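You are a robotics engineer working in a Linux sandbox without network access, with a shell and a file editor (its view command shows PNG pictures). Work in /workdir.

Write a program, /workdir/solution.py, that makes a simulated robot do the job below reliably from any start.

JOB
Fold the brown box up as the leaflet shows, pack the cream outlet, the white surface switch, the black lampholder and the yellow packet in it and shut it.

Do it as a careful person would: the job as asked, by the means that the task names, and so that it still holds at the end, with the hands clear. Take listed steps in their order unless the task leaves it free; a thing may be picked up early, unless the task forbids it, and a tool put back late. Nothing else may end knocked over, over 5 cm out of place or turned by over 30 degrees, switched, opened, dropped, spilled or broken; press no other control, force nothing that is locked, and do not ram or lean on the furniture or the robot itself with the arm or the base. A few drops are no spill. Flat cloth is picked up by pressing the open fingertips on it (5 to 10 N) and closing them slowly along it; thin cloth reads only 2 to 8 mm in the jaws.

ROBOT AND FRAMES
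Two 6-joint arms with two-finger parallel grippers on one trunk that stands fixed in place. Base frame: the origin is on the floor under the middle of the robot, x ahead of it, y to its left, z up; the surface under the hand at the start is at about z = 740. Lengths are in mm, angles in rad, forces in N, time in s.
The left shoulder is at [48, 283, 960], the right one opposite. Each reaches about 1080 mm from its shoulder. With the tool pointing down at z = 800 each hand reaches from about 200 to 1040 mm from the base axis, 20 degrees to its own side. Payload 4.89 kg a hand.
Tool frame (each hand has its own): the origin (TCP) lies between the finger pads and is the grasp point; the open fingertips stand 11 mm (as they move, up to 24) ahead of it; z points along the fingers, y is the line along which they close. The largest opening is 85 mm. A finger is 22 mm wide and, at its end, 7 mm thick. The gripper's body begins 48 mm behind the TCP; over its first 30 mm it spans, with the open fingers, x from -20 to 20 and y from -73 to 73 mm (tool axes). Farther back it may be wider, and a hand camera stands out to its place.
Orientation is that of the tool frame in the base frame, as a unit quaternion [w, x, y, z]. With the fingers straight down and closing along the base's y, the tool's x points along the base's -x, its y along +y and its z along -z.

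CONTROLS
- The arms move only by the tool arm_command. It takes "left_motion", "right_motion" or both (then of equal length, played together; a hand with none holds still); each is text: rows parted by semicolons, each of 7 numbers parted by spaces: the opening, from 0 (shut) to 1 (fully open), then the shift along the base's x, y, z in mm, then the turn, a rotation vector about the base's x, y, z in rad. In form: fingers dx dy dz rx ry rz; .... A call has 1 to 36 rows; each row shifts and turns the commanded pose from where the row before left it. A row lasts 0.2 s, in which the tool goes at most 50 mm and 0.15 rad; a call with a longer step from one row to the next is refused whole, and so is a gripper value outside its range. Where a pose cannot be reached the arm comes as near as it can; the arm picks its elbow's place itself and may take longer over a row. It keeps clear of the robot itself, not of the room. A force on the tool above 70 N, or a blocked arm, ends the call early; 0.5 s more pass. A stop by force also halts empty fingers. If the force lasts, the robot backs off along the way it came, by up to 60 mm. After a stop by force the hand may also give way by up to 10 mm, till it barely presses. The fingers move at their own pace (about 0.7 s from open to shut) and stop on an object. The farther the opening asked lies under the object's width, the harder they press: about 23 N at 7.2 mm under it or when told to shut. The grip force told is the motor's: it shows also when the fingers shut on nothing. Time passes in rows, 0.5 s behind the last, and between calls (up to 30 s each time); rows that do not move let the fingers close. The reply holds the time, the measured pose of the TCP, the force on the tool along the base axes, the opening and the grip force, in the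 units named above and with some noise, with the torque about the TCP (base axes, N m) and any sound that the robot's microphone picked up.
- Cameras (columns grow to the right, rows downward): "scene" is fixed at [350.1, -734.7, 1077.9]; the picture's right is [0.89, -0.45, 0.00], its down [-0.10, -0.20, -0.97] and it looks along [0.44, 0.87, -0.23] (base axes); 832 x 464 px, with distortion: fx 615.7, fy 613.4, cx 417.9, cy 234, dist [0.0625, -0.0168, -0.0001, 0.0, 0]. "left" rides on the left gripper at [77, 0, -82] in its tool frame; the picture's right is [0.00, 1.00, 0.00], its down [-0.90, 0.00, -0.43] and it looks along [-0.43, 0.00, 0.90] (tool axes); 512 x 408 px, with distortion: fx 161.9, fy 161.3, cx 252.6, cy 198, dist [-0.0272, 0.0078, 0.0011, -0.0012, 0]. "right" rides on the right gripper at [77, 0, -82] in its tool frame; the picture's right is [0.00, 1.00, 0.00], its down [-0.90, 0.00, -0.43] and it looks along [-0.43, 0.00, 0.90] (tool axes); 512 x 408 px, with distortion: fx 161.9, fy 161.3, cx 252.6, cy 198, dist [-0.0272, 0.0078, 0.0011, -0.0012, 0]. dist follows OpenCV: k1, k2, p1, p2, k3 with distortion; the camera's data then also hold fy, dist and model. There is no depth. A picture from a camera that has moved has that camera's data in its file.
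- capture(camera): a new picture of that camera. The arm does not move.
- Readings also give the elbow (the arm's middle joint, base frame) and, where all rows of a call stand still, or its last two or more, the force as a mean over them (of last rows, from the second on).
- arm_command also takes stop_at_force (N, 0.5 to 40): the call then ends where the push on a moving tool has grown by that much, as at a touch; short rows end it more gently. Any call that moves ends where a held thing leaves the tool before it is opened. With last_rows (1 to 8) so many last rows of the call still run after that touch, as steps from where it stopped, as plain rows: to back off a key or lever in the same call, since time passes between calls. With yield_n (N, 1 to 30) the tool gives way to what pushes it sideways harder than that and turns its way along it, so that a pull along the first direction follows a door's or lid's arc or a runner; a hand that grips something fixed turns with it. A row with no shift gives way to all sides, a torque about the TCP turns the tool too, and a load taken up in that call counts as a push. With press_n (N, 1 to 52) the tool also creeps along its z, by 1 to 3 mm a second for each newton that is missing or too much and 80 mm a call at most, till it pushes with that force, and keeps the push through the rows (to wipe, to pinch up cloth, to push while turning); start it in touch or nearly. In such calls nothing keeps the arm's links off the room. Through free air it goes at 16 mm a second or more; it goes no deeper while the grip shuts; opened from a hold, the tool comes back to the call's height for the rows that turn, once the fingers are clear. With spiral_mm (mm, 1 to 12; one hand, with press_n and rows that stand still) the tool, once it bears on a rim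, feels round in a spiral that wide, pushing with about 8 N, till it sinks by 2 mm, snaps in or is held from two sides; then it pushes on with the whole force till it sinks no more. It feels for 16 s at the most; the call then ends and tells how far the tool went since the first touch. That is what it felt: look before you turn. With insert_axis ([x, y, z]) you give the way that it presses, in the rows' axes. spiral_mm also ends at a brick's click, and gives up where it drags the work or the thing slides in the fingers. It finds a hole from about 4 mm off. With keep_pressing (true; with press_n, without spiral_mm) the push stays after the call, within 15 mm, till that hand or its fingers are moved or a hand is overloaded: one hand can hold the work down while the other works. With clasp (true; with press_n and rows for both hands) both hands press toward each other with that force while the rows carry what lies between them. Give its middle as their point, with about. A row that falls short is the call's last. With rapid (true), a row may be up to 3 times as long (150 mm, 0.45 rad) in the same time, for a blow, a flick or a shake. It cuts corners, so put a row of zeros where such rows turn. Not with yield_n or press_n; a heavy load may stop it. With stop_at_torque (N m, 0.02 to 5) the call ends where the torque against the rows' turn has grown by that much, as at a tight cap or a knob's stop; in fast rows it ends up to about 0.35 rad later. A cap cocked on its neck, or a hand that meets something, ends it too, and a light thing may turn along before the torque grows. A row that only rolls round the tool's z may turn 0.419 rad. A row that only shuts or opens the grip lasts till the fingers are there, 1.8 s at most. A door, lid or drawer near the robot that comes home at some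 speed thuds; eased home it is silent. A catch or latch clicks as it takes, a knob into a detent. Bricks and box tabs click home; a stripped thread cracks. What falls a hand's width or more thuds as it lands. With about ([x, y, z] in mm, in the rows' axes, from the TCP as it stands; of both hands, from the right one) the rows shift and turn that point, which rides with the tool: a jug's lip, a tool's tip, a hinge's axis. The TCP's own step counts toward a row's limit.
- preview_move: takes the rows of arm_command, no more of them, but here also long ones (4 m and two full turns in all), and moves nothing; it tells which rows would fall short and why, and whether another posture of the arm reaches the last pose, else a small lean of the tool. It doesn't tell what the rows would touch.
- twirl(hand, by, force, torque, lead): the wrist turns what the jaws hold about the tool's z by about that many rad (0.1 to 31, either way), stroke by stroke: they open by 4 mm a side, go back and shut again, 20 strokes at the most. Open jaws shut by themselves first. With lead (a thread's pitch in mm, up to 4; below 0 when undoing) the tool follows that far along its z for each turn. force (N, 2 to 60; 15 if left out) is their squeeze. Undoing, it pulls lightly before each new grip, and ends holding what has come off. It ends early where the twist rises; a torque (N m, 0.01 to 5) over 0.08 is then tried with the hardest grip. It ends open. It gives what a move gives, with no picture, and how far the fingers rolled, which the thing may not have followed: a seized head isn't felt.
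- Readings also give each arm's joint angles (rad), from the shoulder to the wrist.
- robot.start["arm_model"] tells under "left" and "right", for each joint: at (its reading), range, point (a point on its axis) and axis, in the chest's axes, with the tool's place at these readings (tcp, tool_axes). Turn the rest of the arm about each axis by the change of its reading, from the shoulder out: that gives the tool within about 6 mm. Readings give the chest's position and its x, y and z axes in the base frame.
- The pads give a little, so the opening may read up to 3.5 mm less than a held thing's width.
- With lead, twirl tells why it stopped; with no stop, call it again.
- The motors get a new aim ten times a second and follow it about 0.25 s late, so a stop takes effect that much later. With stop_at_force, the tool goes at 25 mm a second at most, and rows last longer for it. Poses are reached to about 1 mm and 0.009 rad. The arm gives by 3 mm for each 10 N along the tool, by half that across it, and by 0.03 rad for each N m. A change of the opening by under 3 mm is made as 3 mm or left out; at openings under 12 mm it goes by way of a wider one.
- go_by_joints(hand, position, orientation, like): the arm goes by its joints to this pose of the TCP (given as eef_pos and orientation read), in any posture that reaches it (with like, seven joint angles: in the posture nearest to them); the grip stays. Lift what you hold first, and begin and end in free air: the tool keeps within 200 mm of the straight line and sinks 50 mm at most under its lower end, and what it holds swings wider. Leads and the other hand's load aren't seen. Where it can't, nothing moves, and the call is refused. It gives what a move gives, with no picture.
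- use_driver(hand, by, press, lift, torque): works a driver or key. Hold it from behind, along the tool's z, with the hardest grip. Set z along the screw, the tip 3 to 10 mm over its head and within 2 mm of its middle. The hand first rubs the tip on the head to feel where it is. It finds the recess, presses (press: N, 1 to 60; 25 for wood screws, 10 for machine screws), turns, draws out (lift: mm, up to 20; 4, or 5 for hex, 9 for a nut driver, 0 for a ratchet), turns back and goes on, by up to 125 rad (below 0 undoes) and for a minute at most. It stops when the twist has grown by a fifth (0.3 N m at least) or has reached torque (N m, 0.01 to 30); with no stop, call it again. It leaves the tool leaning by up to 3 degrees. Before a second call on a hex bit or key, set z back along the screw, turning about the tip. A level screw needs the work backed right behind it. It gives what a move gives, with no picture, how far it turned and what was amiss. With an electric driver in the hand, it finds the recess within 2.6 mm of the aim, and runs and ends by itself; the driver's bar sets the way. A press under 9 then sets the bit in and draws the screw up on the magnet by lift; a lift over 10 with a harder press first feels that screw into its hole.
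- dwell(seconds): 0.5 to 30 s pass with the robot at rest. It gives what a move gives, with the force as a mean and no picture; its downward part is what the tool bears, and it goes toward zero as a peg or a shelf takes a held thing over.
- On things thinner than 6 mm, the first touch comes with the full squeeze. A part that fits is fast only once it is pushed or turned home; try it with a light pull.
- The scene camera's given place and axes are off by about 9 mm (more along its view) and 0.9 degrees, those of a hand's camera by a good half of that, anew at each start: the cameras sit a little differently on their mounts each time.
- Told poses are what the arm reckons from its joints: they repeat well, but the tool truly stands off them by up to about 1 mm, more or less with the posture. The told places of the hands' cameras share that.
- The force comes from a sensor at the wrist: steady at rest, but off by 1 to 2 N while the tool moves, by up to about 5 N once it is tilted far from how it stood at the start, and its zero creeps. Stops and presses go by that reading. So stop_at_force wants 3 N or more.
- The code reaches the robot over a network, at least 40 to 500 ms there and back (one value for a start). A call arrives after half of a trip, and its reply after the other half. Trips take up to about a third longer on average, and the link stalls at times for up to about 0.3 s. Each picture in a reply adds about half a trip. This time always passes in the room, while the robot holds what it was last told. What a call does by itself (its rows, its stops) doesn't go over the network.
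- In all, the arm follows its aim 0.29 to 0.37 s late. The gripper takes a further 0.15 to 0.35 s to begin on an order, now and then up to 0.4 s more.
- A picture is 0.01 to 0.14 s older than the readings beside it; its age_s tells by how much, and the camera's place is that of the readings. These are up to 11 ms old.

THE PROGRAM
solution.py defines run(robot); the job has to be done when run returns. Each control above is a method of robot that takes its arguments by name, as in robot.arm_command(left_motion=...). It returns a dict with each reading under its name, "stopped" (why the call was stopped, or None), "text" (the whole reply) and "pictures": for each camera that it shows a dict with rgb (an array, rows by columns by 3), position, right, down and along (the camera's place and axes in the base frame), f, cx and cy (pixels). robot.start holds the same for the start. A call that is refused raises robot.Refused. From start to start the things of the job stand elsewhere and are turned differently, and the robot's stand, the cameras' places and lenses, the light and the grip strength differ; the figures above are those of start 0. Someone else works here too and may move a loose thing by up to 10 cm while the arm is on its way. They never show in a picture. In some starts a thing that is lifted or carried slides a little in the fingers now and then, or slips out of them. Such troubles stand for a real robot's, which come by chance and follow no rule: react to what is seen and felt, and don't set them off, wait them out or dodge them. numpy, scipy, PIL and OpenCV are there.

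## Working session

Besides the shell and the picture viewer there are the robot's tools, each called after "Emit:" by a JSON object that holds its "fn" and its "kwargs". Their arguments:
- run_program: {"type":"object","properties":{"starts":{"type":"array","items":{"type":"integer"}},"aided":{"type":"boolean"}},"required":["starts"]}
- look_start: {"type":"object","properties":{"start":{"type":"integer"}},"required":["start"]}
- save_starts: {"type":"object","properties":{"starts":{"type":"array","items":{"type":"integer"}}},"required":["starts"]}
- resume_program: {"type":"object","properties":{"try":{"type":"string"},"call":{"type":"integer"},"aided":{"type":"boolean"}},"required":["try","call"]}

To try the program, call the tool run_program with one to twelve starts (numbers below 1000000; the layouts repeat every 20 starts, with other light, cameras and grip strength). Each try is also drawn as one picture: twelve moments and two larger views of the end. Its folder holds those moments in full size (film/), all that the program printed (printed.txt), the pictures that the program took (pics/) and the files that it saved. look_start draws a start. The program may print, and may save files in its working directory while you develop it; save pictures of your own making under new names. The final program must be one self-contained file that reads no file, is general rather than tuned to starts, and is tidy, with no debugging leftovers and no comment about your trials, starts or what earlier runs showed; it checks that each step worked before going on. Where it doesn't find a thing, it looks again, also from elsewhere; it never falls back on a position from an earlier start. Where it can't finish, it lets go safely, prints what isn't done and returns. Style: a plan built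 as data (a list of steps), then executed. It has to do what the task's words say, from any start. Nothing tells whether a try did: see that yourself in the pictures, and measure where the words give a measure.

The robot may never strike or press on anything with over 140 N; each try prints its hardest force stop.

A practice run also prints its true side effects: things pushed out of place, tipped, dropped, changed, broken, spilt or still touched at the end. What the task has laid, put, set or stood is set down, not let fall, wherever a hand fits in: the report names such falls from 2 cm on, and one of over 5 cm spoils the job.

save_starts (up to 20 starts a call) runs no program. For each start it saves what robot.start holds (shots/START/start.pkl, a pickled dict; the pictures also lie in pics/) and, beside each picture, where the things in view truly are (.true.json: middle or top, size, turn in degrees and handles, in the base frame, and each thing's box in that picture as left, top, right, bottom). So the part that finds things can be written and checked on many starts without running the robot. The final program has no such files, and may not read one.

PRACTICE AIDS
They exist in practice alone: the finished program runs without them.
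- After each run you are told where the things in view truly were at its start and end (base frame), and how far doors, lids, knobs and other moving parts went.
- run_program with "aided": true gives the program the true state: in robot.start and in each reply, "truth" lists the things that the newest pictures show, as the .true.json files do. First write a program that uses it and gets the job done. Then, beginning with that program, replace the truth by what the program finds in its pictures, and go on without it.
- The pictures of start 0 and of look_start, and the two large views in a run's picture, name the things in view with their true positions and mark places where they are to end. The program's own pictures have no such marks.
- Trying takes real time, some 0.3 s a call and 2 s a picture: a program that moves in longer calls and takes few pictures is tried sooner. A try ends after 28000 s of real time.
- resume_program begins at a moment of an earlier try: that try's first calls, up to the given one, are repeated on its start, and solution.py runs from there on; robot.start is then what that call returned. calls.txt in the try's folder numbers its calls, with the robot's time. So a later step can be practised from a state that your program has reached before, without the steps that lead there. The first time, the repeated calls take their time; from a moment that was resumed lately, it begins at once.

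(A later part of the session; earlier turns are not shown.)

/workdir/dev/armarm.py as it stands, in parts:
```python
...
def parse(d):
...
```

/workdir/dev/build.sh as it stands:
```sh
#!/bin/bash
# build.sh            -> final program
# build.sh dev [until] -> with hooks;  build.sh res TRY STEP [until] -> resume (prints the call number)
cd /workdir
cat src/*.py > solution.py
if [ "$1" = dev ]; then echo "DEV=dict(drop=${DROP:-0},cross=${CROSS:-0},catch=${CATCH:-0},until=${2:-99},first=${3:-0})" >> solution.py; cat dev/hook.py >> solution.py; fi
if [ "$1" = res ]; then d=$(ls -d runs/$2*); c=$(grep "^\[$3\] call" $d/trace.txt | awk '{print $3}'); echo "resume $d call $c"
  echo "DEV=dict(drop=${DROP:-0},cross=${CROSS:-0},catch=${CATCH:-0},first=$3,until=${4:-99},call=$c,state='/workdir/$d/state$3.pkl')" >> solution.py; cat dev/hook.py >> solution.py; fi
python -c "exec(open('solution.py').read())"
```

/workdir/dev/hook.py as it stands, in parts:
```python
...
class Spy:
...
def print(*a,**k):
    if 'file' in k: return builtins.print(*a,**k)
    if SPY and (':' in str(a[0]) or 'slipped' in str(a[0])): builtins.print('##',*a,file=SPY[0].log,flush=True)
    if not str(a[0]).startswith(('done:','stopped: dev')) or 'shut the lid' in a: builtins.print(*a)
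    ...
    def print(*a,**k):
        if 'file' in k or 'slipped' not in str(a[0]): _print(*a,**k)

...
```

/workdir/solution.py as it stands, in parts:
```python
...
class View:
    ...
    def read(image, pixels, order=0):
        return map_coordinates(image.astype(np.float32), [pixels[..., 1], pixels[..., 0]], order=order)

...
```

```bash
cd /workdir && dev/build.sh && awk 'length>120' solution.py; grep -n -i -E "open\(|pickle|truth|DEV|debug|trial|start [0-9]" solution.py; python - <<'E'
import ast,collections,re
src=open('/workdir/solution.py').read(); t=ast.parse(src)
defs=[n.name for n in ast.walk(t) if isinstance(n,(ast.FunctionDef,ast.ClassDef))]
defs+=[x.id for n in t.body if isinstance(n,ast.Assign) for g in n.targets for x in ast.walk(g) if isinstance(x,ast.Name)]
defs+=[a.asname or a.name for n in t.body if isinstance(n,(ast.Import,ast.ImportFrom)) for a in n.names]
print('unused:',[d for d in defs if len(re.findall(r'\b'+d+r'\b',src))<2])
E
```

```text
269:        trial, trial_mounts = unpack(x)
270:        frames = panel_frames(trial)
274:            pixels = view.project(points, trial_mounts.get(view.hand))
unused: ['run', '__call__']
```

```bash
cd /workdir && sed -i 's/trial_mounts/guessed_mounts/g; s/\btrial\b/guess/g' src/b_vision.py && dev/build.sh && diff my/solution_v105.py solution.py; cp -r src my/src_v107; cp solution.py my/solution_v107.py; awk 'length>120' solution.py
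```

```text
269,270c269,270
<         trial, trial_mounts = unpack(x)
<         frames = panel_frames(trial)
---
>         guess, guessed_mounts = unpack(x)
>         frames = panel_frames(guess)
274c274
<             pixels = view.project(points, trial_mounts.get(view.hand))
---
>             pixels = view.project(points, guessed_mounts.get(view.hand))
1422c1422,1423
<         arms.travel(**{hand: aside._replace(x=pin.x), other: pin._replace(y=SIDE[other] * 120, z=TRAVEL)})
---
>         abreast = aside._replace(x=pin.x)
>         arms.travel(**{hand: abreast, other: pin._replace(y=SIDE[other] * 120, z=TRAVEL)})
1428c1429,1433
<         box = self.locate([self.view(hand) for hand in HANDS], self.box | tipped)
---
>         box = self.locate([*map(self.view, HANDS)], self.box | tipped)
>         if not box:
>             arms.go(hand, aside, abreast)
>             box = self.locate([*map(self.view, HANDS)], self.box | tipped)
>             arms.go(hand, aside, ready)
```

Emit:
{"fn": "run_program", "kwargs": {"starts": [812,813,814,815,816,817,818,819,820,821,822,823], "aided": false}}

```text
start 812: the program ran to its end; ended at 1482 s after 637 calls; force stops 0; side effects: none; picture: runs/107_start812/film.png
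truly, at the start (base frame, mm): brown box middle [548.0, 36.0, 741.0], turned -91.0 degrees; cream outlet middle [510.0, -324.0, 765.0], turned 80.0 degrees; brown box inside top [550.0, 36.0, 743.0], turned -91.0 degrees; white surface switch middle [526.0, -234.0, 763.0], turned 80.0 degrees; black lampholder middle [613.0, -343.0, 766.0], turned 80.0 degrees; yellow packet middle [629.0, -252.0, 761.0], turned 80.0 degrees; brown box back wall middle [654.0, 33.0, 741.0], turned to -0.0 degrees (shut 90.0, open 0.0); brown box left back ear middle [657.0, 149.0, 741.0], turned to 0.0 degrees (shut 90.0, open 0.0); brown box lid middle [755.0, 31.0, 741.0], turned to -0.0 degrees (shut 90.0, open 0.0); brown box left side middle [551.0, 152.0, 741.0], turned to 0.0 degrees (shut 90.0, open 0.0); brown box right back ear middle [651.0, -83.0, 741.0], turned to 0.0 degrees (shut 90.0, open 0.0); brown box left lid wing middle [761.0, 137.0, 741.0], turned to 0.0 degrees (shut 90.0, open 0.0); brown box right side middle [545.0, -80.0, 741.0], turned to 0.0 degrees (shut 90.0, open 0.0); brown box right lid wing middle [756.0, -75.0, 741.0], turned to 0.0 degrees (shut 90.0, open 0.0); small black board middle [567.0, -289.0, 745.0], turned 80.0 degrees; brown box front wall middle [442.0, 39.0, 741.0], turned to -0.0 degrees (shut 90.0, open 0.0)
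truly, at the end (base frame, mm): brown box middle [493.0, 34.0, 741.0], turned -81.0 degrees; brown box right lid wing middle [509.0, -50.0, 772.0], turned to 92.6 degrees (shut 90.0, open 0.0); brown box left lid wing middle [482.0, 121.0, 772.0], turned to 89.9 degrees (shut 90.0, open 0.0); brown box right side middle [507.0, -56.0, 766.0], turned to 89.2 degrees (shut 90.0, open 0.0); brown box left side middle [479.0, 125.0, 766.0], turned to 89.2 degrees (shut 90.0, open 0.0); brown box left front ear middle [406.0, 84.0, 766.0], turned to 89.6 degrees (shut 90.0, open 0.0); brown box wall top middle [415.0, 22.0, 791.0], turned to 89.0 degrees (shut 90.0, open 0.0); brown box lid middle [498.0, 35.0, 791.0], turned to 90.6 degrees (shut 90.0, open 0.0); brown box lid flap middle [423.0, 23.0, 771.0], turned to 89.4 degrees (shut 90.0, open 0.0); brown box front wall middle [412.0, 21.0, 766.0], turned to 89.4 degrees (shut 90.0, open 0.0); brown box back wall middle [574.0, 47.0, 766.0], turned to 89.3 degrees (shut 90.0, open 0.0); small black board middle [567.0, -289.0, 745.0], turned 80.0 degrees
truly, parts that move: brown box back wall turns from 90 (shut) to 0 (open) degrees: -0 at the start, -0 to 90.5 on the way, 89.3 at the end; brown box left back ear turns from 90 (shut) to 0 (open) degrees: 0 at the start, 0 to 158.4 on the way, 89.5 at the end; brown box lid turns from 90 (shut) to 0 (open) degrees: -0 at the start, -0 to 90.6 on the way, 90.6 at the end; brown box left side turns from 90 (shut) to 0 (open) degrees: 0 at the start, 0 to 133.7 on the way, 89.2 at the end; brown box right back ear turns from 90 (shut) to 0 (open) degrees: 0 at the start, 0 to 155.7 on the way, 89.5 at the end; brown box left lid wing turns from 90 (shut) to 0 (open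) degrees: 0 at the start, 0 to 156.9 on the way, 89.9 at the end; brown box right side turns from 90 (shut) to 0 (open) degrees: 0 at the start, 0 to 134.1 on the way, 89.2 at the end; brown box right lid wing turns from 90 (shut) to 0 (open) degrees: 0 at the start, 0 to 154.9 on the way, 92.6 at the end
done: raise the right side
done: raise the left side
done: turn in the left ears
done: turn in the right ears
done: raise the front wall
done: roll in the inner wall
done: raise the back wall
done: lay the lid down
done: fold the flap
done: fold the left wing
done: fold the right wing
done: stand the lid up
done: pack the cream outlet
done: pack the white surface switch
done: pack the black lampholder
done: pack the yellow packet
done: shut the lid

start 813: the program ran to its end; ended at 1584 s after 649 calls; force stops 0; side effects: none; picture: runs/107_start813/film.png
truly, at the start (base frame, mm): brown box middle [641.0, 284.0, 741.0], turned -97.0 degrees; cream outlet middle [687.0, -113.0, 765.0], turned 178.0 degrees; brown box inside top [643.0, 284.0, 743.0], turned -97.0 degrees; white surface switch middle [595.0, -110.0, 763.0], turned 178.0 degrees; black lampholder middle [691.0, -8.0, 766.0], turned 178.0 degrees; yellow packet middle [599.0, -6.0, 761.0], turned 178.0 degrees; small black board middle [644.0, -62.0, 745.0], turned 178.0 degrees; brown box front wall middle [536.0, 298.0, 741.0], turned to -0.0 degrees (shut 90.0, open 0.0); brown box wall top middle [508.0, 302.0, 741.0], turned to -0.0 degrees (shut 90.0, open 0.0); brown box inner wall middle [481.0, 305.0, 741.0], turned to -0.0 degrees (shut 90.0, open 0.0); brown box right front ear middle [520.0, 183.0, 741.0], turned to -0.0 degrees (shut 90.0, open 0.0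); brown box right side middle [626.0, 169.0, 741.0], turned to 0.0 degrees (shut 90.0, open 0.0); brown box left front ear middle [550.0, 413.0, 741.0], turned to -0.0 degrees (shut 90.0, open 0.0); brown box left side middle [656.0, 400.0, 741.0], turned to 0.0 degrees (shut 90.0, open 0.0); brown box back wall middle [747.0, 271.0, 741.0], turned to -0.0 degrees (shut 90.0, open 0.0); brown box right back ear middle [731.0, 156.0, 741.0], turned to 0.0 degrees (shut 90.0, open 0.0)
truly, at the end (base frame, mm): brown box middle [547.0, 238.0, 741.0], turned -92.0 degrees; brown box right lid wing middle [546.0, 151.0, 772.0], turned to 91.0 degrees (shut 90.0, open 0.0); brown box left lid wing middle [553.0, 325.0, 772.0], turned to 89.8 degrees (shut 90.0, open 0.0); brown box right side middle [544.0, 146.0, 766.0], turned to 89.2 degrees (shut 90.0, open 0.0); brown box left side middle [551.0, 330.0, 766.0], turned to 89.2 degrees (shut 90.0, open 0.0); brown box right front ear middle [467.0, 179.0, 766.0], turned to 89.6 degrees (shut 90.0, open 0.0); brown box wall top middle [469.0, 241.0, 791.0], turned to 88.2 degrees (shut 90.0, open 0.0); brown box lid middle [553.0, 238.0, 790.0], turned to 90.3 degrees (shut 90.0, open 0.0); brown box lid flap middle [476.0, 241.0, 770.0], turned to 89.8 degrees (shut 90.0, open 0.0); brown box front wall middle [466.0, 242.0, 766.0], turned to 89.4 degrees (shut 90.0, open 0.0); brown box back wall middle [629.0, 235.0, 766.0], turned to 89.8 degrees (shut 90.0, open 0.0); small black board middle [644.0, -62.0, 745.0], turned 178.0 degrees
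truly, parts that move: brown box front wall turns from 90 (shut) to 0 (open) degrees: -0 at the start, -0 to 92.3 on the way, 89.4 at the end; brown box wall top turns from 90 (shut) to 0 (open) degrees: -0 at the start, -0 to 97 on the way, 88.2 at the end; brown box inner wall turns from 90 (shut) to 0 (open) degrees: -0 at the start, -0.3 to 108.6 on the way, 90.9 at the end; brown box right front ear turns from 90 (shut) to 0 (open) degrees: -0 at the start, -0 to 156.1 on the way, 89.6 at the end; brown box right side turns from 90 (shut) to 0 (open) degrees: 0 at the start, 0 to 131.9 on the way, 89.2 at the end; brown box left front ear turns from 90 (shut) to 0 (open) degrees: -0 at the start, -0 to 157.8 on the way, 89.6 at the end; brown box left side turns from 90 (shut) to 0 (open) degrees: 0 at the start, 0 to 133.4 on the way, 89.2 at the end; brown box back wall turns from 90 (shut) to 0 (open) degrees: -0 at the start, -0 to 90.5 on the way, 89.8 at the end
done: raise the right side
done: raise the left side
done: turn in the left ears
done: turn in the right ears
done: raise the front wall
done: roll in the inner wall
done: raise the back wall
done: lay the lid down
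done: fold the flap
done: fold the left wing
done: fold the right wing
done: stand the lid up
done: pack the cream outlet
done: pack the white surface switch
done: pack the black lampholder
done: pack the yellow packet
done: shut the lid

start 814: the program ran to its end; ended at 1403 s after 657 calls; force stops 0; side effects: none; picture: runs/107_start814/film.png
truly, at the start (base frame, mm): brown box middle [462.0, 131.0, 741.0], turned -102.0 degrees; cream outlet middle [492.0, -157.0, 765.0], turned -17.0 degrees; brown box inside top [464.0, 131.0, 743.0], turned -102.0 degrees; white surface switch middle [581.0, -183.0, 763.0], turned -17.0 degrees; black lampholder middle [462.0, -258.0, 766.0], turned -17.0 degrees; yellow packet middle [551.0, -284.0, 761.0], turned -17.0 degrees; brown box left back ear middle [590.0, 222.0, 741.0], turned to 0.0 degrees (shut 90.0, open 0.0); brown box left lid wing middle [690.0, 190.0, 741.0], turned to 0.0 degrees (shut 90.0, open 0.0); brown box back wall middle [566.0, 109.0, 741.0], turned to -0.0 degrees (shut 90.0, open 0.0); brown box lid middle [665.0, 87.0, 741.0], turned to -0.0 degrees (shut 90.0, open 0.0); small black board middle [521.0, -218.0, 745.0], turned -17.0 degrees; brown box left side middle [486.0, 244.0, 741.0], turned to 0.0 degrees (shut 90.0, open 0.0); brown box lid flap middle [759.0, 67.0, 741.0], turned to -0.0 degrees (shut 90.0, open 0.0); brown box right lid wing middle [645.0, -17.0, 741.0], turned to 0.0 degrees (shut 90.0, open 0.0); brown box right back ear middle [541.0, -5.0, 741.0], turned to 0.0 degrees (shut 90.0, open 0.0); card box leaflet middle [822.0, -241.0, 873.0], turned -86.0 degrees
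truly, at the end (base frame, mm): brown box middle [436.0, 57.0, 741.0], turned -75.0 degrees; brown box right lid wing middle [460.0, -26.0, 772.0], turned to 93.2 degrees (shut 90.0, open 0.0); brown box left lid wing middle [416.0, 142.0, 772.0], turned to 89.9 degrees (shut 90.0, open 0.0); brown box right side middle [460.0, -32.0, 766.0], turned to 89.2 degrees (shut 90.0, open 0.0); brown box left side middle [413.0, 146.0, 766.0], turned to 89.2 degrees (shut 90.0, open 0.0); brown box wall top middle [360.0, 37.0, 791.0], turned to 87.2 degrees (shut 90.0, open 0.0); brown box lid middle [441.0, 58.0, 790.0], turned to 90.1 degrees (shut 90.0, open 0.0); brown box lid flap middle [367.0, 39.0, 770.0], turned to 90.1 degrees (shut 90.0, open 0.0); brown box inner wall middle [364.0, 38.0, 767.0], turned to 92.0 degrees (shut 90.0, open 0.0); brown box front wall middle [357.0, 36.0, 766.0], turned to 89.4 degrees (shut 90.0, open 0.0); small black board middle [521.0, -218.0, 745.0], turned -17.0 degrees; brown box back wall middle [515.0, 78.0, 766.0], turned to 89.9 degrees (shut 90.0, open 0.0); card box leaflet middle [822.0, -241.0, 873.0], turned -86.0 degrees
truly, parts that move: brown box left back ear turns from 90 (shut) to 0 (open) degrees: 0 at the start, -0.3 to 157.5 on the way, 89.6 at the end; brown box left lid wing turns from 90 (shut) to 0 (open) degrees: 0 at the start, 0 to 156.3 on the way, 89.9 at the end; brown box back wall turns from 90 (shut) to 0 (open) degrees: -0 at the start, -0 to 90.5 on the way, 89.9 at the end; brown box lid turns from 90 (shut) to 0 (open) degrees: -0 at the start, -0 to 90.1 on the way, 90.1 at the end; brown box left side turns from 90 (shut) to 0 (open) degrees: 0 at the start, 0 to 134.3 on the way, 89.2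 at the end; brown box lid flap turns from 90 (shut) to 0 (open) degrees: -0 at the start, -1.3 to 115.4 on the way, 90.1 at the end; brown box right lid wing turns from 90 (shut) to 0 (open) degrees: 0 at the start, 0 to 155.9 on the way, 93.2 at the end; brown box right back ear turns from 90 (shut) to 0 (open) degrees: 0 at the start, 0 to 157.2 on the way, 89.6 at the end
done: raise the right side
done: raise the left side
done: turn in the left ears
done: turn in the right ears
done: raise the front wall
done: roll in the inner wall
done: raise the back wall
done: lay the lid down
done: fold the flap
done: fold the left wing
done: fold the right wing
done: stand the lid up
done: pack the cream outlet
done: pack the white surface switch
done: pack the black lampholder
done: pack the yellow packet
done: shut the lid

start 815: the program ran to its end; ended at 1487 s after 661 calls; force stops 0; side effects: none; picture: runs/107_start815/film.png
truly, at the start (base frame, mm): brown box middle [674.0, 128.0, 741.0], turned -117.0 degrees; cream outlet middle [730.0, -135.0, 765.0], turned -90.0 degrees; brown box inside top [676.0, 127.0, 743.0], turned -117.0 degrees; white surface switch middle [730.0, -227.0, 763.0], turned -90.0 degrees; black lampholder middle [625.0, -135.0, 766.0], turned -90.0 degrees; yellow packet middle [625.0, -227.0, 761.0], turned -90.0 degrees; brown box front wall middle [580.0, 176.0, 741.0], turned to -0.0 degrees (shut 90.0, open 0.0); brown box wall top middle [555.0, 188.0, 741.0], turned to -0.0 degrees (shut 90.0, open 0.0); brown box left front ear middle [631.0, 280.0, 741.0], turned to -0.0 degrees (shut 90.0, open 0.0); brown box inner wall middle [530.0, 201.0, 741.0], turned to -0.0 degrees (shut 90.0, open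 0.0); small black board middle [680.0, -180.0, 745.0], turned -90.0 degrees; brown box left side middle [727.0, 231.0, 741.0], turned to 0.0 degrees (shut 90.0, open 0.0); brown box right front ear middle [526.0, 73.0, 741.0], turned to -0.0 degrees (shut 90.0, open 0.0); white face plate middle [790.0, -595.0, 757.0], turned -90.0 degrees; brown box right side middle [621.0, 24.0, 741.0], turned to 0.0 degrees (shut 90.0, open 0.0); brown box back wall middle [769.0, 79.0, 741.0], turned to -0.0 degrees (shut 90.0, open 0.0)
truly, at the end (base frame, mm): brown box middle [598.0, 97.0, 741.0], turned -87.0 degrees; brown box left lid wing middle [596.0, 184.0, 772.0], turned to 89.3 degrees (shut 90.0, open 0.0); brown box right lid wing middle [604.0, 11.0, 772.0], turned to 92.5 degrees (shut 90.0, open 0.0); brown box left side middle [594.0, 189.0, 766.0], turned to 89.2 degrees (shut 90.0, open 0.0); brown box right side middle [602.0, 5.0, 766.0], turned to 89.2 degrees (shut 90.0, open 0.0); brown box wall top middle [520.0, 94.0, 791.0], turned to 88.2 degrees (shut 90.0, open 0.0); brown box lid middle [603.0, 97.0, 790.0], turned to 90.3 degrees (shut 90.0, open 0.0); brown box lid flap middle [527.0, 94.0, 770.0], turned to 89.8 degrees (shut 90.0, open 0.0); brown box front wall middle [516.0, 94.0, 766.0], turned to 89.4 degrees (shut 90.0, open 0.0); small black board middle [680.0, -180.0, 745.0], turned -90.0 degrees; brown box back wall middle [680.0, 101.0, 766.0], turned to 89.7 degrees (shut 90.0, open 0.0)
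truly, parts that move: brown box front wall turns from 90 (shut) to 0 (open) degrees: -0 at the start, -0 to 92.3 on the way, 89.4 at the end; brown box wall top turns from 90 (shut) to 0 (open) degrees: -0 at the start, -0 to 96.2 on the way, 88.2 at the end; brown box left front ear turns from 90 (shut) to 0 (open) degrees: -0 at the start, -0 to 154.7 on the way, 89.6 at the end; brown box inner wall turns from 90 (shut) to 0 (open) degrees: -0 at the start, -0 to 108.7 on the way, 91 at the end; brown box left side turns from 90 (shut) to 0 (open) degrees: 0 at the start, 0 to 133 on the way, 89.2 at the end; brown box right front ear turns from 90 (shut) to 0 (open) degrees: -0 at the start, -0 to 155.9 on the way, 89.6 at the end; brown box right side turns from 90 (shut) to 0 (open) degrees: 0 at the start, 0 to 132.4 on the way, 89.2 at the end; brown box back wall turns from 90 (shut) to 0 (open) degrees: -0 at the start, -0 to 90.5 on the way, 89.7 at the end
done: raise the right side
done: raise the left side
done: turn in the left ears
done: turn in the right ears
done: raise the front wall
done: roll in the inner wall
done: raise the back wall
done: lay the lid down
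done: fold the flap
done: fold the left wing
done: fold the right wing
done: stand the lid up
done: pack the cream outlet
done: pack the white surface switch
done: pack the black lampholder
done: pack the yellow packet
done: shut the lid

start 816: the program ran to its end; ended at 1544 s after 697 calls; force stops 0; side effects: none; picture: runs/107_start816/film.png
truly, at the start (base frame, mm): brown box middle [526.0, 266.0, 741.0], turned -98.0 degrees; cream outlet middle [453.0, -52.0, 765.0], turned 86.0 degrees; brown box inside top [528.0, 266.0, 743.0], turned -98.0 degrees; white surface switch middle [459.0, 39.0, 763.0], turned 86.0 degrees; black lampholder middle [557.0, -60.0, 766.0], turned 86.0 degrees; yellow packet middle [564.0, 32.0, 761.0], turned 86.0 degrees; brown box left side middle [543.0, 381.0, 741.0], turned to 0.0 degrees (shut 90.0, open 0.0); card box leaflet middle [753.0, -126.0, 873.0], turned -96.0 degrees; small black board middle [506.0, -11.0, 745.0], turned 86.0 degrees; brown box left front ear middle [436.0, 396.0, 741.0], turned to -0.0 degrees (shut 90.0, open 0.0); brown box left back ear middle [647.0, 365.0, 741.0], turned to 0.0 degrees (shut 90.0, open 0.0); brown box front wall middle [421.0, 281.0, 741.0], turned to -0.0 degrees (shut 90.0, open 0.0); brown box back wall middle [631.0, 251.0, 741.0], turned to -0.0 degrees (shut 90.0, open 0.0); brown box wall top middle [393.0, 285.0, 741.0], turned to -0.0 degrees (shut 90.0, open 0.0); brown box left lid wing middle [749.0, 340.0, 741.0], turned to 0.0 degrees (shut 90.0, open 0.0); brown box right back ear middle [614.0, 136.0, 741.0], turned to 0.0 degrees (shut 90.0, open 0.0)
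truly, at the end (base frame, mm): brown box middle [538.0, 276.0, 741.0], turned -99.0 degrees; brown box left lid wing middle [554.0, 362.0, 771.0], turned to 90.2 degrees (shut 90.0, open 0.0); brown box right lid wing middle [527.0, 191.0, 771.0], turned to 93.9 degrees (shut 90.0, open 0.0); brown box left side middle [552.0, 367.0, 766.0], turned to 89.2 degrees (shut 90.0, open 0.0); brown box right side middle [523.0, 186.0, 766.0], turned to 89.2 degrees (shut 90.0, open 0.0); brown box wall top middle [460.0, 289.0, 791.0], turned to 88.1 degrees (shut 90.0, open 0.0); brown box lid middle [543.0, 275.0, 790.0], turned to 90.9 degrees (shut 90.0, open 0.0); brown box lid flap middle [468.0, 288.0, 769.0], turned to 89.1 degrees (shut 90.0, open 0.0); brown box front wall middle [457.0, 289.0, 766.0], turned to 89.4 degrees (shut 90.0, open 0.0); small black board middle [506.0, -11.0, 745.0], turned 86.0 degrees; brown box back wall middle [619.0, 263.0, 766.0], turned to 89.5 degrees (shut 90.0, open 0.0); blue work t-shirt middle [823.0, 574.0, 790.0], its own corners (two of the hem, then the upper outer ends) [[922.0, 531.0, 746.0], [890.0, 549.0, 745.0], [921.0, 614.0, 774.0], [920.0, 599.0, 748.0]], the middle of its top edge [765.0, 596.0, 822.0], 12% lying open; grey wash crate middle [820.0, 580.0, 785.0], turned -90.0 degrees; card box leaflet middle [753.0, -126.0, 873.0], turned -96.0 degrees
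truly, parts that move: brown box left side turns from 90 (shut) to 0 (open) degrees: 0 at the start, 0 to 134.3 on the way, 89.2 at the end; brown box left front ear turns from 90 (shut) to 0 (open) degrees: -0 at the start, -0.2 to 157.4 on the way, 89.6 at the end; brown box left back ear turns from 90 (shut) to 0 (open) degrees: 0 at the start, -0.2 to 155.7 on the way, 89.6 at the end; brown box front wall turns from 90 (shut) to 0 (open) degrees: -0 at the start, -0 to 92.2 on the way, 89.4 at the end; brown box back wall turns from 90 (shut) to 0 (open) degrees: -0 at the start, -0 to 90.5 on the way, 89.5 at the end; brown box wall top turns from 90 (shut) to 0 (open) degrees: -0 at the start, -0 to 92.3 on the way, 88.1 at the end; brown box left lid wing turns from 90 (shut) to 0 (open) degrees: 0 at the start, 0 to 155.3 on the way, 90.2 at the end; brown box right back ear turns from 90 (shut) to 0 (open) degrees: 0 at the start, 0 to 156.2 on the way, 89.6 at the end
done: raise the right side
done: raise the left side
done: turn in the left ears
done: turn in the right ears
done: raise the front wall
done: roll in the inner wall
done: raise the back wall
done: lay the lid down
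done: fold the flap
done: fold the left wing
done: fold the right wing
done: stand the lid up
done: pack the cream outlet
done: pack the white surface switch
done: pack the black lampholder
done: pack the yellow packet
done: shut the lid

start 817: the program ran to its end; ended at 1412 s after 628 calls; force stops 0; side effects: none; picture: runs/107_start817/film.png
truly, at the start (base frame, mm): brown box middle [594.0, 176.0, 741.0], turned -77.0 degrees; cream outlet middle [575.0, -59.0, 765.0], turned -51.0 degrees; brown box inside top [595.0, 176.0, 743.0], turned -77.0 degrees; white surface switch middle [634.0, -130.0, 763.0], turned -51.0 degrees; black lampholder middle [494.0, -126.0, 766.0], turned -51.0 degrees; yellow packet middle [553.0, -197.0, 761.0], turned -51.0 degrees; white face plate middle [690.0, -495.0, 757.0], turned -90.0 degrees; brown box front wall middle [490.0, 152.0, 741.0], turned to -0.0 degrees (shut 90.0, open 0.0); brown box wall top middle [463.0, 146.0, 741.0], turned to -0.0 degrees (shut 90.0, open 0.0); brown box inner wall middle [436.0, 140.0, 741.0], turned to -0.0 degrees (shut 90.0, open 0.0); brown box right front ear middle [515.0, 39.0, 741.0], turned to -0.0 degrees (shut 90.0, open 0.0); brown box right side middle [619.0, 63.0, 741.0], turned to 0.0 degrees (shut 90.0, open 0.0); brown box left front ear middle [463.0, 265.0, 741.0], turned to -0.0 degrees (shut 90.0, open 0.0); brown box left side middle [568.0, 289.0, 741.0], turned to 0.0 degrees (shut 90.0, open 0.0); black module frame middle [810.0, -495.0, 761.0], turned -90.0 degrees; brown box back wall middle [697.0, 200.0, 741.0], turned to -0.0 degrees (shut 90.0, open 0.0)
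truly, at the end (base frame, mm): brown box middle [499.0, 194.0, 741.0], turned -81.0 degrees; brown box left lid wing middle [487.0, 281.0, 771.0], turned to 90.0 degrees (shut 90.0, open 0.0); brown box right lid wing middle [515.0, 110.0, 771.0], turned to 92.8 degrees (shut 90.0, open 0.0); brown box right side middle [513.0, 104.0, 766.0], turned to 89.2 degrees (shut 90.0, open 0.0); brown box left side middle [484.0, 285.0, 766.0], turned to 89.2 degrees (shut 90.0, open 0.0); brown box wall top middle [421.0, 182.0, 791.0], turned to 89.0 degrees (shut 90.0, open 0.0); brown box lid middle [504.0, 195.0, 790.0], turned to 90.7 degrees (shut 90.0, open 0.0); brown box lid flap middle [429.0, 183.0, 770.0], turned to 89.3 degrees (shut 90.0, open 0.0); brown box front wall middle [418.0, 181.0, 766.0], turned to 89.4 degrees (shut 90.0, open 0.0); brown box back wall middle [580.0, 208.0, 766.0], turned to 89.4 degrees (shut 90.0, open 0.0); small black board middle [565.0, -126.0, 745.0], turned -51.0 degrees
truly, parts that move: brown box front wall turns from 90 (shut) to 0 (open) degrees: -0 at the start, -0 to 92.1 on the way, 89.4 at the end; brown box wall top turns from 90 (shut) to 0 (open) degrees: -0 at the start, -0.9 to 97.1 on the way, 89 at the end; brown box inner wall turns from 90 (shut) to 0 (open) degrees: -0 at the start, -0.6 to 108.2 on the way, 90.1 at the end; brown box right front ear turns from 90 (shut) to 0 (open) degrees: -0 at the start, -0 to 154.5 on the way, 89.6 at the end; brown box right side turns from 90 (shut) to 0 (open) degrees: 0 at the start, 0 to 133.7 on the way, 89.2 at the end; brown box left front ear turns from 90 (shut) to 0 (open) degrees: -0 at the start, -0 to 155.2 on the way, 89.6 at the end; brown box left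 side turns from 90 (shut) to 0 (open) degrees: 0 at the start, 0 to 133.8 on the way, 89.2 at the end; brown box back wall turns from 90 (shut) to 0 (open) degrees: -0 at the start, -0 to 90.5 on the way, 89.4 at the end
done: raise the right side
done: raise the left side
done: turn in the left ears
done: turn in the right ears
done: raise the front wall
done: roll in the inner wall
done: raise the back wall
done: lay the lid down
done: fold the flap
done: fold the left wing
done: fold the right wing
done: stand the lid up
done: pack the cream outlet
done: pack the white surface switch
done: pack the black lampholder
done: pack the yellow packet
done: shut the lid

start 818: the program ran to its end; ended at 1373 s after 627 calls; force stops 0; side effects: none; picture: runs/107_start818/film.png
truly, at the start (base frame, mm): brown box middle [560.0, 146.0, 741.0], turned -95.0 degrees; cream outlet middle [655.0, -105.0, 765.0], turned -87.0 degrees; brown box inside top [562.0, 146.0, 743.0], turned -95.0 degrees; white surface switch middle [661.0, -197.0, 763.0], turned -87.0 degrees; black lampholder middle [550.0, -111.0, 766.0], turned -87.0 degrees; yellow packet middle [556.0, -203.0, 761.0], turned -87.0 degrees; brown box left back ear middle [675.0, 253.0, 741.0], turned to 0.0 degrees (shut 90.0, open 0.0); brown box left side middle [569.0, 262.0, 741.0], turned to 0.0 degrees (shut 90.0, open 0.0); brown box left lid wing middle [778.0, 234.0, 741.0], turned to 0.0 degrees (shut 90.0, open 0.0); brown box back wall middle [666.0, 137.0, 741.0], turned to -0.0 degrees (shut 90.0, open 0.0); brown box left front ear middle [462.0, 271.0, 741.0], turned to -0.0 degrees (shut 90.0, open 0.0); small black board middle [608.0, -153.0, 745.0],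 turned -87.0 degrees; brown box lid middle [766.0, 129.0, 741.0], turned to -0.0 degrees (shut 90.0, open 0.0); brown box front wall middle [454.0, 155.0, 741.0], turned to -0.0 degrees (shut 90.0, open 0.0); brown box wall top middle [426.0, 157.0, 741.0], turned to -0.0 degrees (shut 90.0, open 0.0); blue work t-shirt middle [923.0, 474.0, 790.0], its own corners (two of the hem, then the upper outer ends) [[1022.0, 431.0, 746.0], [990.0, 449.0, 745.0], [1021.0, 514.0, 774.0], [1020.0, 499.0, 748.0]], the middle of its top edge [865.0, 496.0, 822.0], 12% lying open
truly, at the end (base frame, mm): brown box middle [489.0, 133.0, 741.0], turned -85.0 degrees; brown box left lid wing middle [484.0, 219.0, 772.0], turned to 90.1 degrees (shut 90.0, open 0.0); brown box right lid wing middle [498.0, 47.0, 772.0], turned to 92.3 degrees (shut 90.0, open 0.0); brown box right side middle [497.0, 41.0, 766.0], turned to 89.2 degrees (shut 90.0, open 0.0); brown box left side middle [481.0, 224.0, 766.0], turned to 89.2 degrees (shut 90.0, open 0.0); brown box wall top middle [411.0, 126.0, 791.0], turned to 89.0 degrees (shut 90.0, open 0.0); brown box lid middle [494.0, 133.0, 790.0], turned to 90.4 degrees (shut 90.0, open 0.0); brown box lid flap middle [418.0, 127.0, 770.0], turned to 89.7 degrees (shut 90.0, open 0.0); brown box front wall middle [407.0, 126.0, 766.0], turned to 89.4 degrees (shut 90.0, open 0.0); brown box back wall middle [570.0, 140.0, 766.0], turned to 89.7 degrees (shut 90.0, open 0.0); small black board middle [608.0, -153.0, 745.0], turned -87.0 degrees
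truly, parts that move: brown box left back ear turns from 90 (shut) to 0 (open) degrees: 0 at the start, -0.9 to 156 on the way, 89.6 at the end; brown box left side turns from 90 (shut) to 0 (open) degrees: 0 at the start, 0 to 134.7 on the way, 89.2 at the end; brown box left lid wing turns from 90 (shut) to 0 (open) degrees: 0 at the start, 0 to 155.9 on the way, 90.1 at the end; brown box back wall turns from 90 (shut) to 0 (open) degrees: -0 at the start, -0 to 90.5 on the way, 89.7 at the end; brown box left front ear turns from 90 (shut) to 0 (open) degrees: -0 at the start, -0.9 to 155.3 on the way, 89.6 at the end; brown box lid turns from 90 (shut) to 0 (open) degrees: -0 at the start, -0 to 90.4 on the way, 90.4 at the end; brown box front wall turns from 90 (shut) to 0 (open) degrees: -0 at the start, -0 to 91.5 on the way, 89.4 at the end; brown box wall top turns from 90 (shut) to 0 (open) degrees: -0 at the start, -0.9 to 97.3 on the way, 89 at the end
done: raise the right side
done: raise the left side
done: turn in the left ears
done: turn in the right ears
done: raise the front wall
done: roll in the inner wall
done: raise the back wall
done: lay the lid down
done: fold the flap
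done: fold the left wing
done: fold the right wing
done: stand the lid up
done: pack the cream outlet
done: pack the white surface switch
done: pack the black lampholder
done: pack the yellow packet
done: shut the lid

start 819: the program ran to its end; ended at 1584 s after 691 calls; force stops 0; side effects: none; picture: runs/107_start819/film.png
truly, at the start (base frame, mm): brown box middle [603.0, 178.0, 741.0], turned 18.0 degrees; cream outlet middle [555.0, -231.0, 765.0], turned 86.0 degrees; brown box inside top [602.0, 180.0, 743.0], turned 18.0 degrees; white surface switch middle [562.0, -139.0, 763.0], turned 86.0 degrees; black lampholder middle [659.0, -239.0, 766.0], turned 86.0 degrees; yellow packet middle [666.0, -147.0, 761.0], turned 86.0 degrees; brown box right side middle [713.0, 214.0, 741.0], turned to 0.0 degrees (shut 90.0, open 0.0); brown box right back ear middle [680.0, 315.0, 741.0], turned to 0.0 degrees (shut 90.0, open 0.0); brown box back wall middle [570.0, 279.0, 741.0], turned to -0.0 degrees (shut 90.0, open 0.0); brown box right front ear middle [747.0, 112.0, 741.0], turned to -0.0 degrees (shut 90.0, open 0.0); white face plate middle [740.0, -545.0, 757.0], turned -90.0 degrees; brown box front wall middle [636.0, 77.0, 741.0], turned to -0.0 degrees (shut 90.0, open 0.0); brown box wall top middle [645.0, 51.0, 741.0], turned to -0.0 degrees (shut 90.0, open 0.0); small black board middle [608.0, -190.0, 745.0], turned 86.0 degrees; brown box right lid wing middle [638.0, 411.0, 741.0], turned to 0.0 degrees (shut 90.0, open 0.0); brown box inner wall middle [653.0, 25.0, 741.0], turned to -0.0 degrees (shut 90.0, open 0.0)
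truly, at the end (base frame, mm): brown box middle [546.0, 134.0, 741.0], turned -81.0 degrees; brown box left lid wing middle [534.0, 220.0, 771.0], turned to 90.3 degrees (shut 90.0, open 0.0); brown box right lid wing middle [562.0, 49.0, 771.0], turned to 92.6 degrees (shut 90.0, open 0.0); brown box left side middle [531.0, 224.0, 766.0], turned to 89.2 degrees (shut 90.0, open 0.0); brown box right side middle [560.0, 43.0, 766.0], turned to 89.2 degrees (shut 90.0, open 0.0); brown box wall top middle [468.0, 121.0, 791.0], turned to 88.5 degrees (shut 90.0, open 0.0); brown box lid middle [551.0, 135.0, 790.0], turned to 90.7 degrees (shut 90.0, open 0.0); brown box lid flap middle [476.0, 122.0, 770.0], turned to 89.3 degrees (shut 90.0, open 0.0); brown box front wall middle [465.0, 121.0, 766.0], turned to 89.4 degrees (shut 90.0, open 0.0); brown box back wall middle [627.0, 147.0, 766.0], turned to 89.4 degrees (shut 90.0, open 0.0); small black board middle [608.0, -190.0, 745.0], turned 86.0 degrees
truly, parts that move: brown box right side turns from 90 (shut) to 0 (open) degrees: 0 at the start, 0 to 132.3 on the way, 89.2 at the end; brown box right back ear turns from 90 (shut) to 0 (open) degrees: 0 at the start, 0 to 157.7 on the way, 89.5 at the end; brown box back wall turns from 90 (shut) to 0 (open) degrees: -0 at the start, -0 to 90.5 on the way, 89.4 at the end; brown box right front ear turns from 90 (shut) to 0 (open) degrees: -0 at the start, -0 to 156.3 on the way, 89.6 at the end; brown box front wall turns from 90 (shut) to 0 (open) degrees: -0 at the start, -0 to 92 on the way, 89.4 at the end; brown box wall top turns from 90 (shut) to 0 (open) degrees: -0 at the start, -0.7 to 97.6 on the way, 88.5 at the end; brown box right lid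 wing turns from 90 (shut) to 0 (open) degrees: 0 at the start, 0 to 154.9 on the way, 92.6 at the end; brown box inner wall turns from 90 (shut) to 0 (open) degrees: -0 at the start, -1.3 to 109.2 on the way, 90.6 at the end
done: raise the right side
done: raise the left side
done: turn in the left ears
done: turn in the right ears
done: raise the front wall
done: roll in the inner wall
done: raise the back wall
done: lay the lid down
done: fold the flap
done: fold the left wing
done: fold the right wing
done: stand the lid up
done: pack the cream outlet
done: pack the white surface switch
done: pack the black lampholder
done: pack the yellow packet
done: shut the lid

start 820: the program ran to its end; ended at 1447 s after 690 calls; force stops 0; side effects: none; picture: runs/107_start820/film.png
truly, at the start (base frame, mm): brown box middle [719.0, 238.0, 741.0], turned -98.0 degrees; cream outlet middle [730.0, -35.0, 765.0], turned -90.0 degrees; brown box inside top [721.0, 238.0, 743.0], turned -98.0 degrees; white surface switch middle [730.0, -127.0, 763.0], turned -90.0 degrees; black lampholder middle [625.0, -35.0, 766.0], turned -90.0 degrees; yellow packet middle [625.0, -127.0, 761.0], turned -90.0 degrees; brown box front wall middle [614.0, 254.0, 741.0], turned to -0.0 degrees (shut 90.0, open 0.0); brown box wall top middle [586.0, 258.0, 741.0], turned to -0.0 degrees (shut 90.0, open 0.0); brown box inner wall middle [559.0, 262.0, 741.0], turned to -0.0 degrees (shut 90.0, open 0.0); brown box left front ear middle [630.0, 368.0, 741.0], turned to -0.0 degrees (shut 90.0, open 0.0); small black board middle [680.0, -80.0, 745.0], turned -90.0 degrees; brown box left side middle [736.0, 353.0, 741.0], turned to 0.0 degrees (shut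 90.0, open 0.0); brown box right front ear middle [596.0, 139.0, 741.0], turned to -0.0 degrees (shut 90.0, open 0.0); brown box right side middle [702.0, 123.0, 741.0], turned to 0.0 degrees (shut 90.0, open 0.0); brown box back wall middle [824.0, 222.0, 741.0], turned to -0.0 degrees (shut 90.0, open 0.0); brown box left back ear middle [841.0, 337.0, 741.0], turned to 0.0 degrees (shut 90.0, open 0.0)
truly, at the end (base frame, mm): brown box middle [579.0, 220.0, 741.0], turned -92.0 degrees; brown box right lid wing middle [577.0, 133.0, 772.0], turned to 92.9 degrees (shut 90.0, open 0.0); brown box left lid wing middle [584.0, 306.0, 772.0], turned to 90.3 degrees (shut 90.0, open 0.0); brown box right side middle [575.0, 128.0, 766.0], turned to 89.1 degrees (shut 90.0, open 0.0); brown box left side middle [582.0, 311.0, 766.0], turned to 89.1 degrees (shut 90.0, open 0.0); brown box left front ear middle [503.0, 285.0, 766.0], turned to 89.6 degrees (shut 90.0, open 0.0); brown box wall top middle [500.0, 223.0, 791.0], turned to 88.7 degrees (shut 90.0, open 0.0); brown box lid middle [584.0, 219.0, 791.0], turned to 90.2 degrees (shut 90.0, open 0.0); brown box lid flap middle [508.0, 222.0, 771.0], turned to 89.8 degrees (shut 90.0, open 0.0); brown box front wall middle [497.0, 223.0, 766.0], turned to 89.4 degrees (shut 90.0, open 0.0); brown box back wall middle [661.0, 216.0, 766.0], turned to 89.7 degrees (shut 90.0, open 0.0); small black board middle [680.0, -80.0, 745.0], turned -90.0 degrees
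truly, parts that move: brown box front wall turns from 90 (shut) to 0 (open) degrees: -0 at the start, -0 to 92 on the way, 89.4 at the end; brown box wall top turns from 90 (shut) to 0 (open) degrees: -0 at the start, -0 to 97.3 on the way, 88.7 at the end; brown box inner wall turns from 90 (shut) to 0 (open) degrees: -0 at the start, -0.4 to 109.2 on the way, 90.5 at the end; brown box left front ear turns from 90 (shut) to 0 (open) degrees: -0 at the start, -0 to 157.4 on the way, 89.6 at the end; brown box left side turns from 90 (shut) to 0 (open) degrees: 0 at the start, 0 to 134.1 on the way, 89.1 at the end; brown box right front ear turns from 90 (shut) to 0 (open) degrees: -0 at the start, -0 to 153.4 on the way, 89.6 at the end; brown box right side turns from 90 (shut) to 0 (open) degrees: 0 at the start, 0 to 133.8 on the way, 89.1 at the end; brown box back wall turns from 90 (shut) to 0 (open) degrees: -0 at the start, -0 to 90.5 on the way, 89.7 at the end
done: raise the right side
done: raise the left side
done: turn in the left ears
done: turn in the right ears
done: raise the front wall
done: roll in the inner wall
done: raise the back wall
done: lay the lid down
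done: fold the flap
done: fold the left wing
done: fold the right wing
done: stand the lid up
done: pack the cream outlet
done: pack the white surface switch
done: pack the black lampholder
done: pack the yellow packet
done: shut the lid

start 821: the program ran to its end; ended at 1352 s after 655 calls; force stops 0; side effects: none; picture: runs/107_start821/film.png
truly, at the start (base frame, mm): brown box middle [487.0, 47.0, 741.0], turned -92.0 degrees; cream outlet middle [578.0, -187.0, 765.0], turned -99.0 degrees; brown box inside top [488.0, 47.0, 743.0], turned -92.0 degrees; white surface switch middle [563.0, -277.0, 763.0], turned -99.0 degrees; black lampholder middle [474.0, -169.0, 766.0], turned -99.0 degrees; yellow packet middle [459.0, -260.0, 761.0], turned -99.0 degrees; brown box back wall middle [593.0, 44.0, 741.0], turned to -0.0 degrees (shut 90.0, open 0.0); small black board middle [521.0, -223.0, 745.0], turned -99.0 degrees; brown box left back ear middle [596.0, 160.0, 741.0], turned to 0.0 degrees (shut 90.0, open 0.0); brown box right back ear middle [589.0, -72.0, 741.0], turned to 0.0 degrees (shut 90.0, open 0.0); brown box lid middle [694.0, 41.0, 741.0], turned to -0.0 degrees (shut 90.0, open 0.0); brown box left side middle [490.0, 163.0, 741.0], turned to 0.0 degrees (shut 90.0, open 0.0); brown box right side middle [483.0, -69.0, 741.0], turned to 0.0 degrees (shut 90.0, open 0.0); card box leaflet middle [820.0, -313.0, 873.0], turned -92.0 degrees; brown box left lid wing middle [700.0, 146.0, 741.0], turned to 0.0 degrees (shut 90.0, open 0.0); brown box right lid wing middle [694.0, -65.0, 741.0], turned to 0.0 degrees (shut 90.0, open 0.0)
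truly, at the end (base frame, mm): brown box middle [426.0, 11.0, 741.0], turned -76.0 degrees; brown box right lid wing middle [449.0, -72.0, 772.0], turned to 91.9 degrees (shut 90.0, open 0.0); brown box left lid wing middle [406.0, 96.0, 772.0], turned to 89.6 degrees (shut 90.0, open 0.0); brown box right side middle [449.0, -78.0, 766.0], turned to 89.2 degrees (shut 90.0, open 0.0); brown box left side middle [403.0, 100.0, 766.0], turned to 89.2 degrees (shut 90.0, open 0.0); brown box wall top middle [350.0, -9.0, 791.0], turned to 89.1 degrees (shut 90.0, open 0.0); brown box lid middle [431.0, 12.0, 790.0], turned to 90.2 degrees (shut 90.0, open 0.0); brown box lid flap middle [357.0, -7.0, 770.0], turned to 89.9 degrees (shut 90.0, open 0.0); small black board middle [521.0, -223.0, 745.0], turned -99.0 degrees; brown box front wall middle [347.0, -10.0, 766.0], turned to 89.4 degrees (shut 90.0, open 0.0); brown box back wall middle [505.0, 31.0, 766.0], turned to 89.9 degrees (shut 90.0, open 0.0)
truly, parts that move: brown box back wall turns from 90 (shut) to 0 (open) degrees: -0 at the start, -0 to 90.5 on the way, 89.9 at the end; brown box left back ear turns from 90 (shut) to 0 (open) degrees: 0 at the start, 0 to 158 on the way, 89.6 at the end; brown box right back ear turns from 90 (shut) to 0 (open) degrees: 0 at the start, 0 to 155.7 on the way, 89.6 at the end; brown box lid turns from 90 (shut) to 0 (open) degrees: -0 at the start, -0 to 90.2 on the way, 90.2 at the end; brown box left side turns from 90 (shut) to 0 (open) degrees: 0 at the start, 0 to 133.6 on the way, 89.2 at the end; brown box right side turns from 90 (shut) to 0 (open) degrees: 0 at the start, 0 to 133 on the way, 89.2 at the end; brown box left lid wing turns from 90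 (shut) to 0 (open) degrees: 0 at the start, 0 to 155.7 on the way, 89.6 at the end; brown box right lid wing turns from 90 (shut) to 0 (open) degrees: 0 at the start, 0 to 153.8 on the way, 91.9 at the end
done: raise the right side
done: raise the left side
done: turn in the left ears
done: turn in the right ears
done: raise the front wall
done: roll in the inner wall
done: raise the back wall
done: lay the lid down
done: fold the flap
done: fold the left wing
done: fold the right wing
done: stand the lid up
done: pack the cream outlet
done: pack the white surface switch
done: pack the black lampholder
done: pack the yellow packet
done: shut the lid

start 822: the program ran to its end; ended at 1497 s after 678 calls; force stops 0; side effects: none; picture: runs/107_start822/film.png
truly, at the start (base frame, mm): brown box middle [623.0, 175.0, 741.0], turned -86.0 degrees; cream outlet middle [681.0, -154.0, 765.0], turned -118.0 degrees; brown box inside top [625.0, 175.0, 743.0], turned -86.0 degrees; white surface switch middle [638.0, -235.0, 763.0], turned -118.0 degrees; black lampholder middle [588.0, -105.0, 766.0], turned -118.0 degrees; yellow packet middle [545.0, -187.0, 761.0], turned -118.0 degrees; brown box left back ear middle [721.0, 298.0, 741.0], turned to 0.0 degrees (shut 90.0, open 0.0); brown box left side middle [615.0, 291.0, 741.0], turned to 0.0 degrees (shut 90.0, open 0.0); brown box back wall middle [729.0, 182.0, 741.0], turned to -0.0 degrees (shut 90.0, open 0.0); brown box left lid wing middle [826.0, 295.0, 741.0], turned to 0.0 degrees (shut 90.0, open 0.0); brown box lid middle [830.0, 189.0, 741.0], turned to -0.0 degrees (shut 90.0, open 0.0); brown box left front ear middle [508.0, 283.0, 741.0], turned to -0.0 degrees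 (shut 90.0, open 0.0); brown box front wall middle [517.0, 167.0, 741.0], turned to -0.0 degrees (shut 90.0, open 0.0); brown box right back ear middle [736.0, 66.0, 741.0], turned to 0.0 degrees (shut 90.0, open 0.0); brown box wall top middle [489.0, 166.0, 741.0], turned to -0.0 degrees (shut 90.0, open 0.0); small black board middle [616.0, -171.0, 745.0], turned -118.0 degrees
truly, at the end (base frame, mm): brown box middle [536.0, 139.0, 741.0], turned -87.0 degrees; brown box left lid wing middle [534.0, 226.0, 772.0], turned to 90.3 degrees (shut 90.0, open 0.0); brown box right lid wing middle [542.0, 53.0, 772.0], turned to 93.6 degrees (shut 90.0, open 0.0); brown box right side middle [540.0, 47.0, 766.0], turned to 89.2 degrees (shut 90.0, open 0.0); brown box left side middle [532.0, 231.0, 766.0], turned to 89.2 degrees (shut 90.0, open 0.0); brown box wall top middle [458.0, 135.0, 791.0], turned to 88.6 degrees (shut 90.0, open 0.0); brown box lid middle [541.0, 139.0, 790.0], turned to 90.2 degrees (shut 90.0, open 0.0); brown box lid flap middle [465.0, 136.0, 770.0], turned to 89.9 degrees (shut 90.0, open 0.0); brown box front wall middle [454.0, 135.0, 766.0], turned to 89.4 degrees (shut 90.0, open 0.0); brown box back wall middle [618.0, 142.0, 766.0], turned to 89.9 degrees (shut 90.0, open 0.0); small black board middle [616.0, -171.0, 745.0], turned -118.0 degrees
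truly, parts that move: brown box left back ear turns from 90 (shut) to 0 (open) degrees: 0 at the start, -1.6 to 158.2 on the way, 89.6 at the end; brown box left side turns from 90 (shut) to 0 (open) degrees: 0 at the start, 0 to 135.1 on the way, 89.2 at the end; brown box back wall turns from 90 (shut) to 0 (open) degrees: -0 at the start, -0 to 90.5 on the way, 89.9 at the end; brown box left lid wing turns from 90 (shut) to 0 (open) degrees: 0 at the start, 0 to 157 on the way, 90.3 at the end; brown box lid turns from 90 (shut) to 0 (open) degrees: -0 at the start, -0 to 90.2 on the way, 90.2 at the end; brown box left front ear turns from 90 (shut) to 0 (open) degrees: -0 at the start, -1.7 to 155.4 on the way, 89.6 at the end; brown box front wall turns from 90 (shut) to 0 (open) degrees: -0 at the start, -0 to 91.4 on the way, 89.4 at the end; brown box right back ear turns from 90 (shut) to 0 (open) degrees: 0 at the start, 0 to 157.6 on the way, 89.6 at the end
done: raise the right side
done: raise the left side
done: turn in the left ears
done: turn in the right ears
done: raise the front wall
done: roll in the inner wall
done: raise the back wall
done: lay the lid down
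done: fold the flap
done: fold the left wing
done: fold the right wing
done: stand the lid up
done: pack the cream outlet
done: pack the white surface switch
done: pack the black lampholder
done: pack the yellow packet
done: shut the lid

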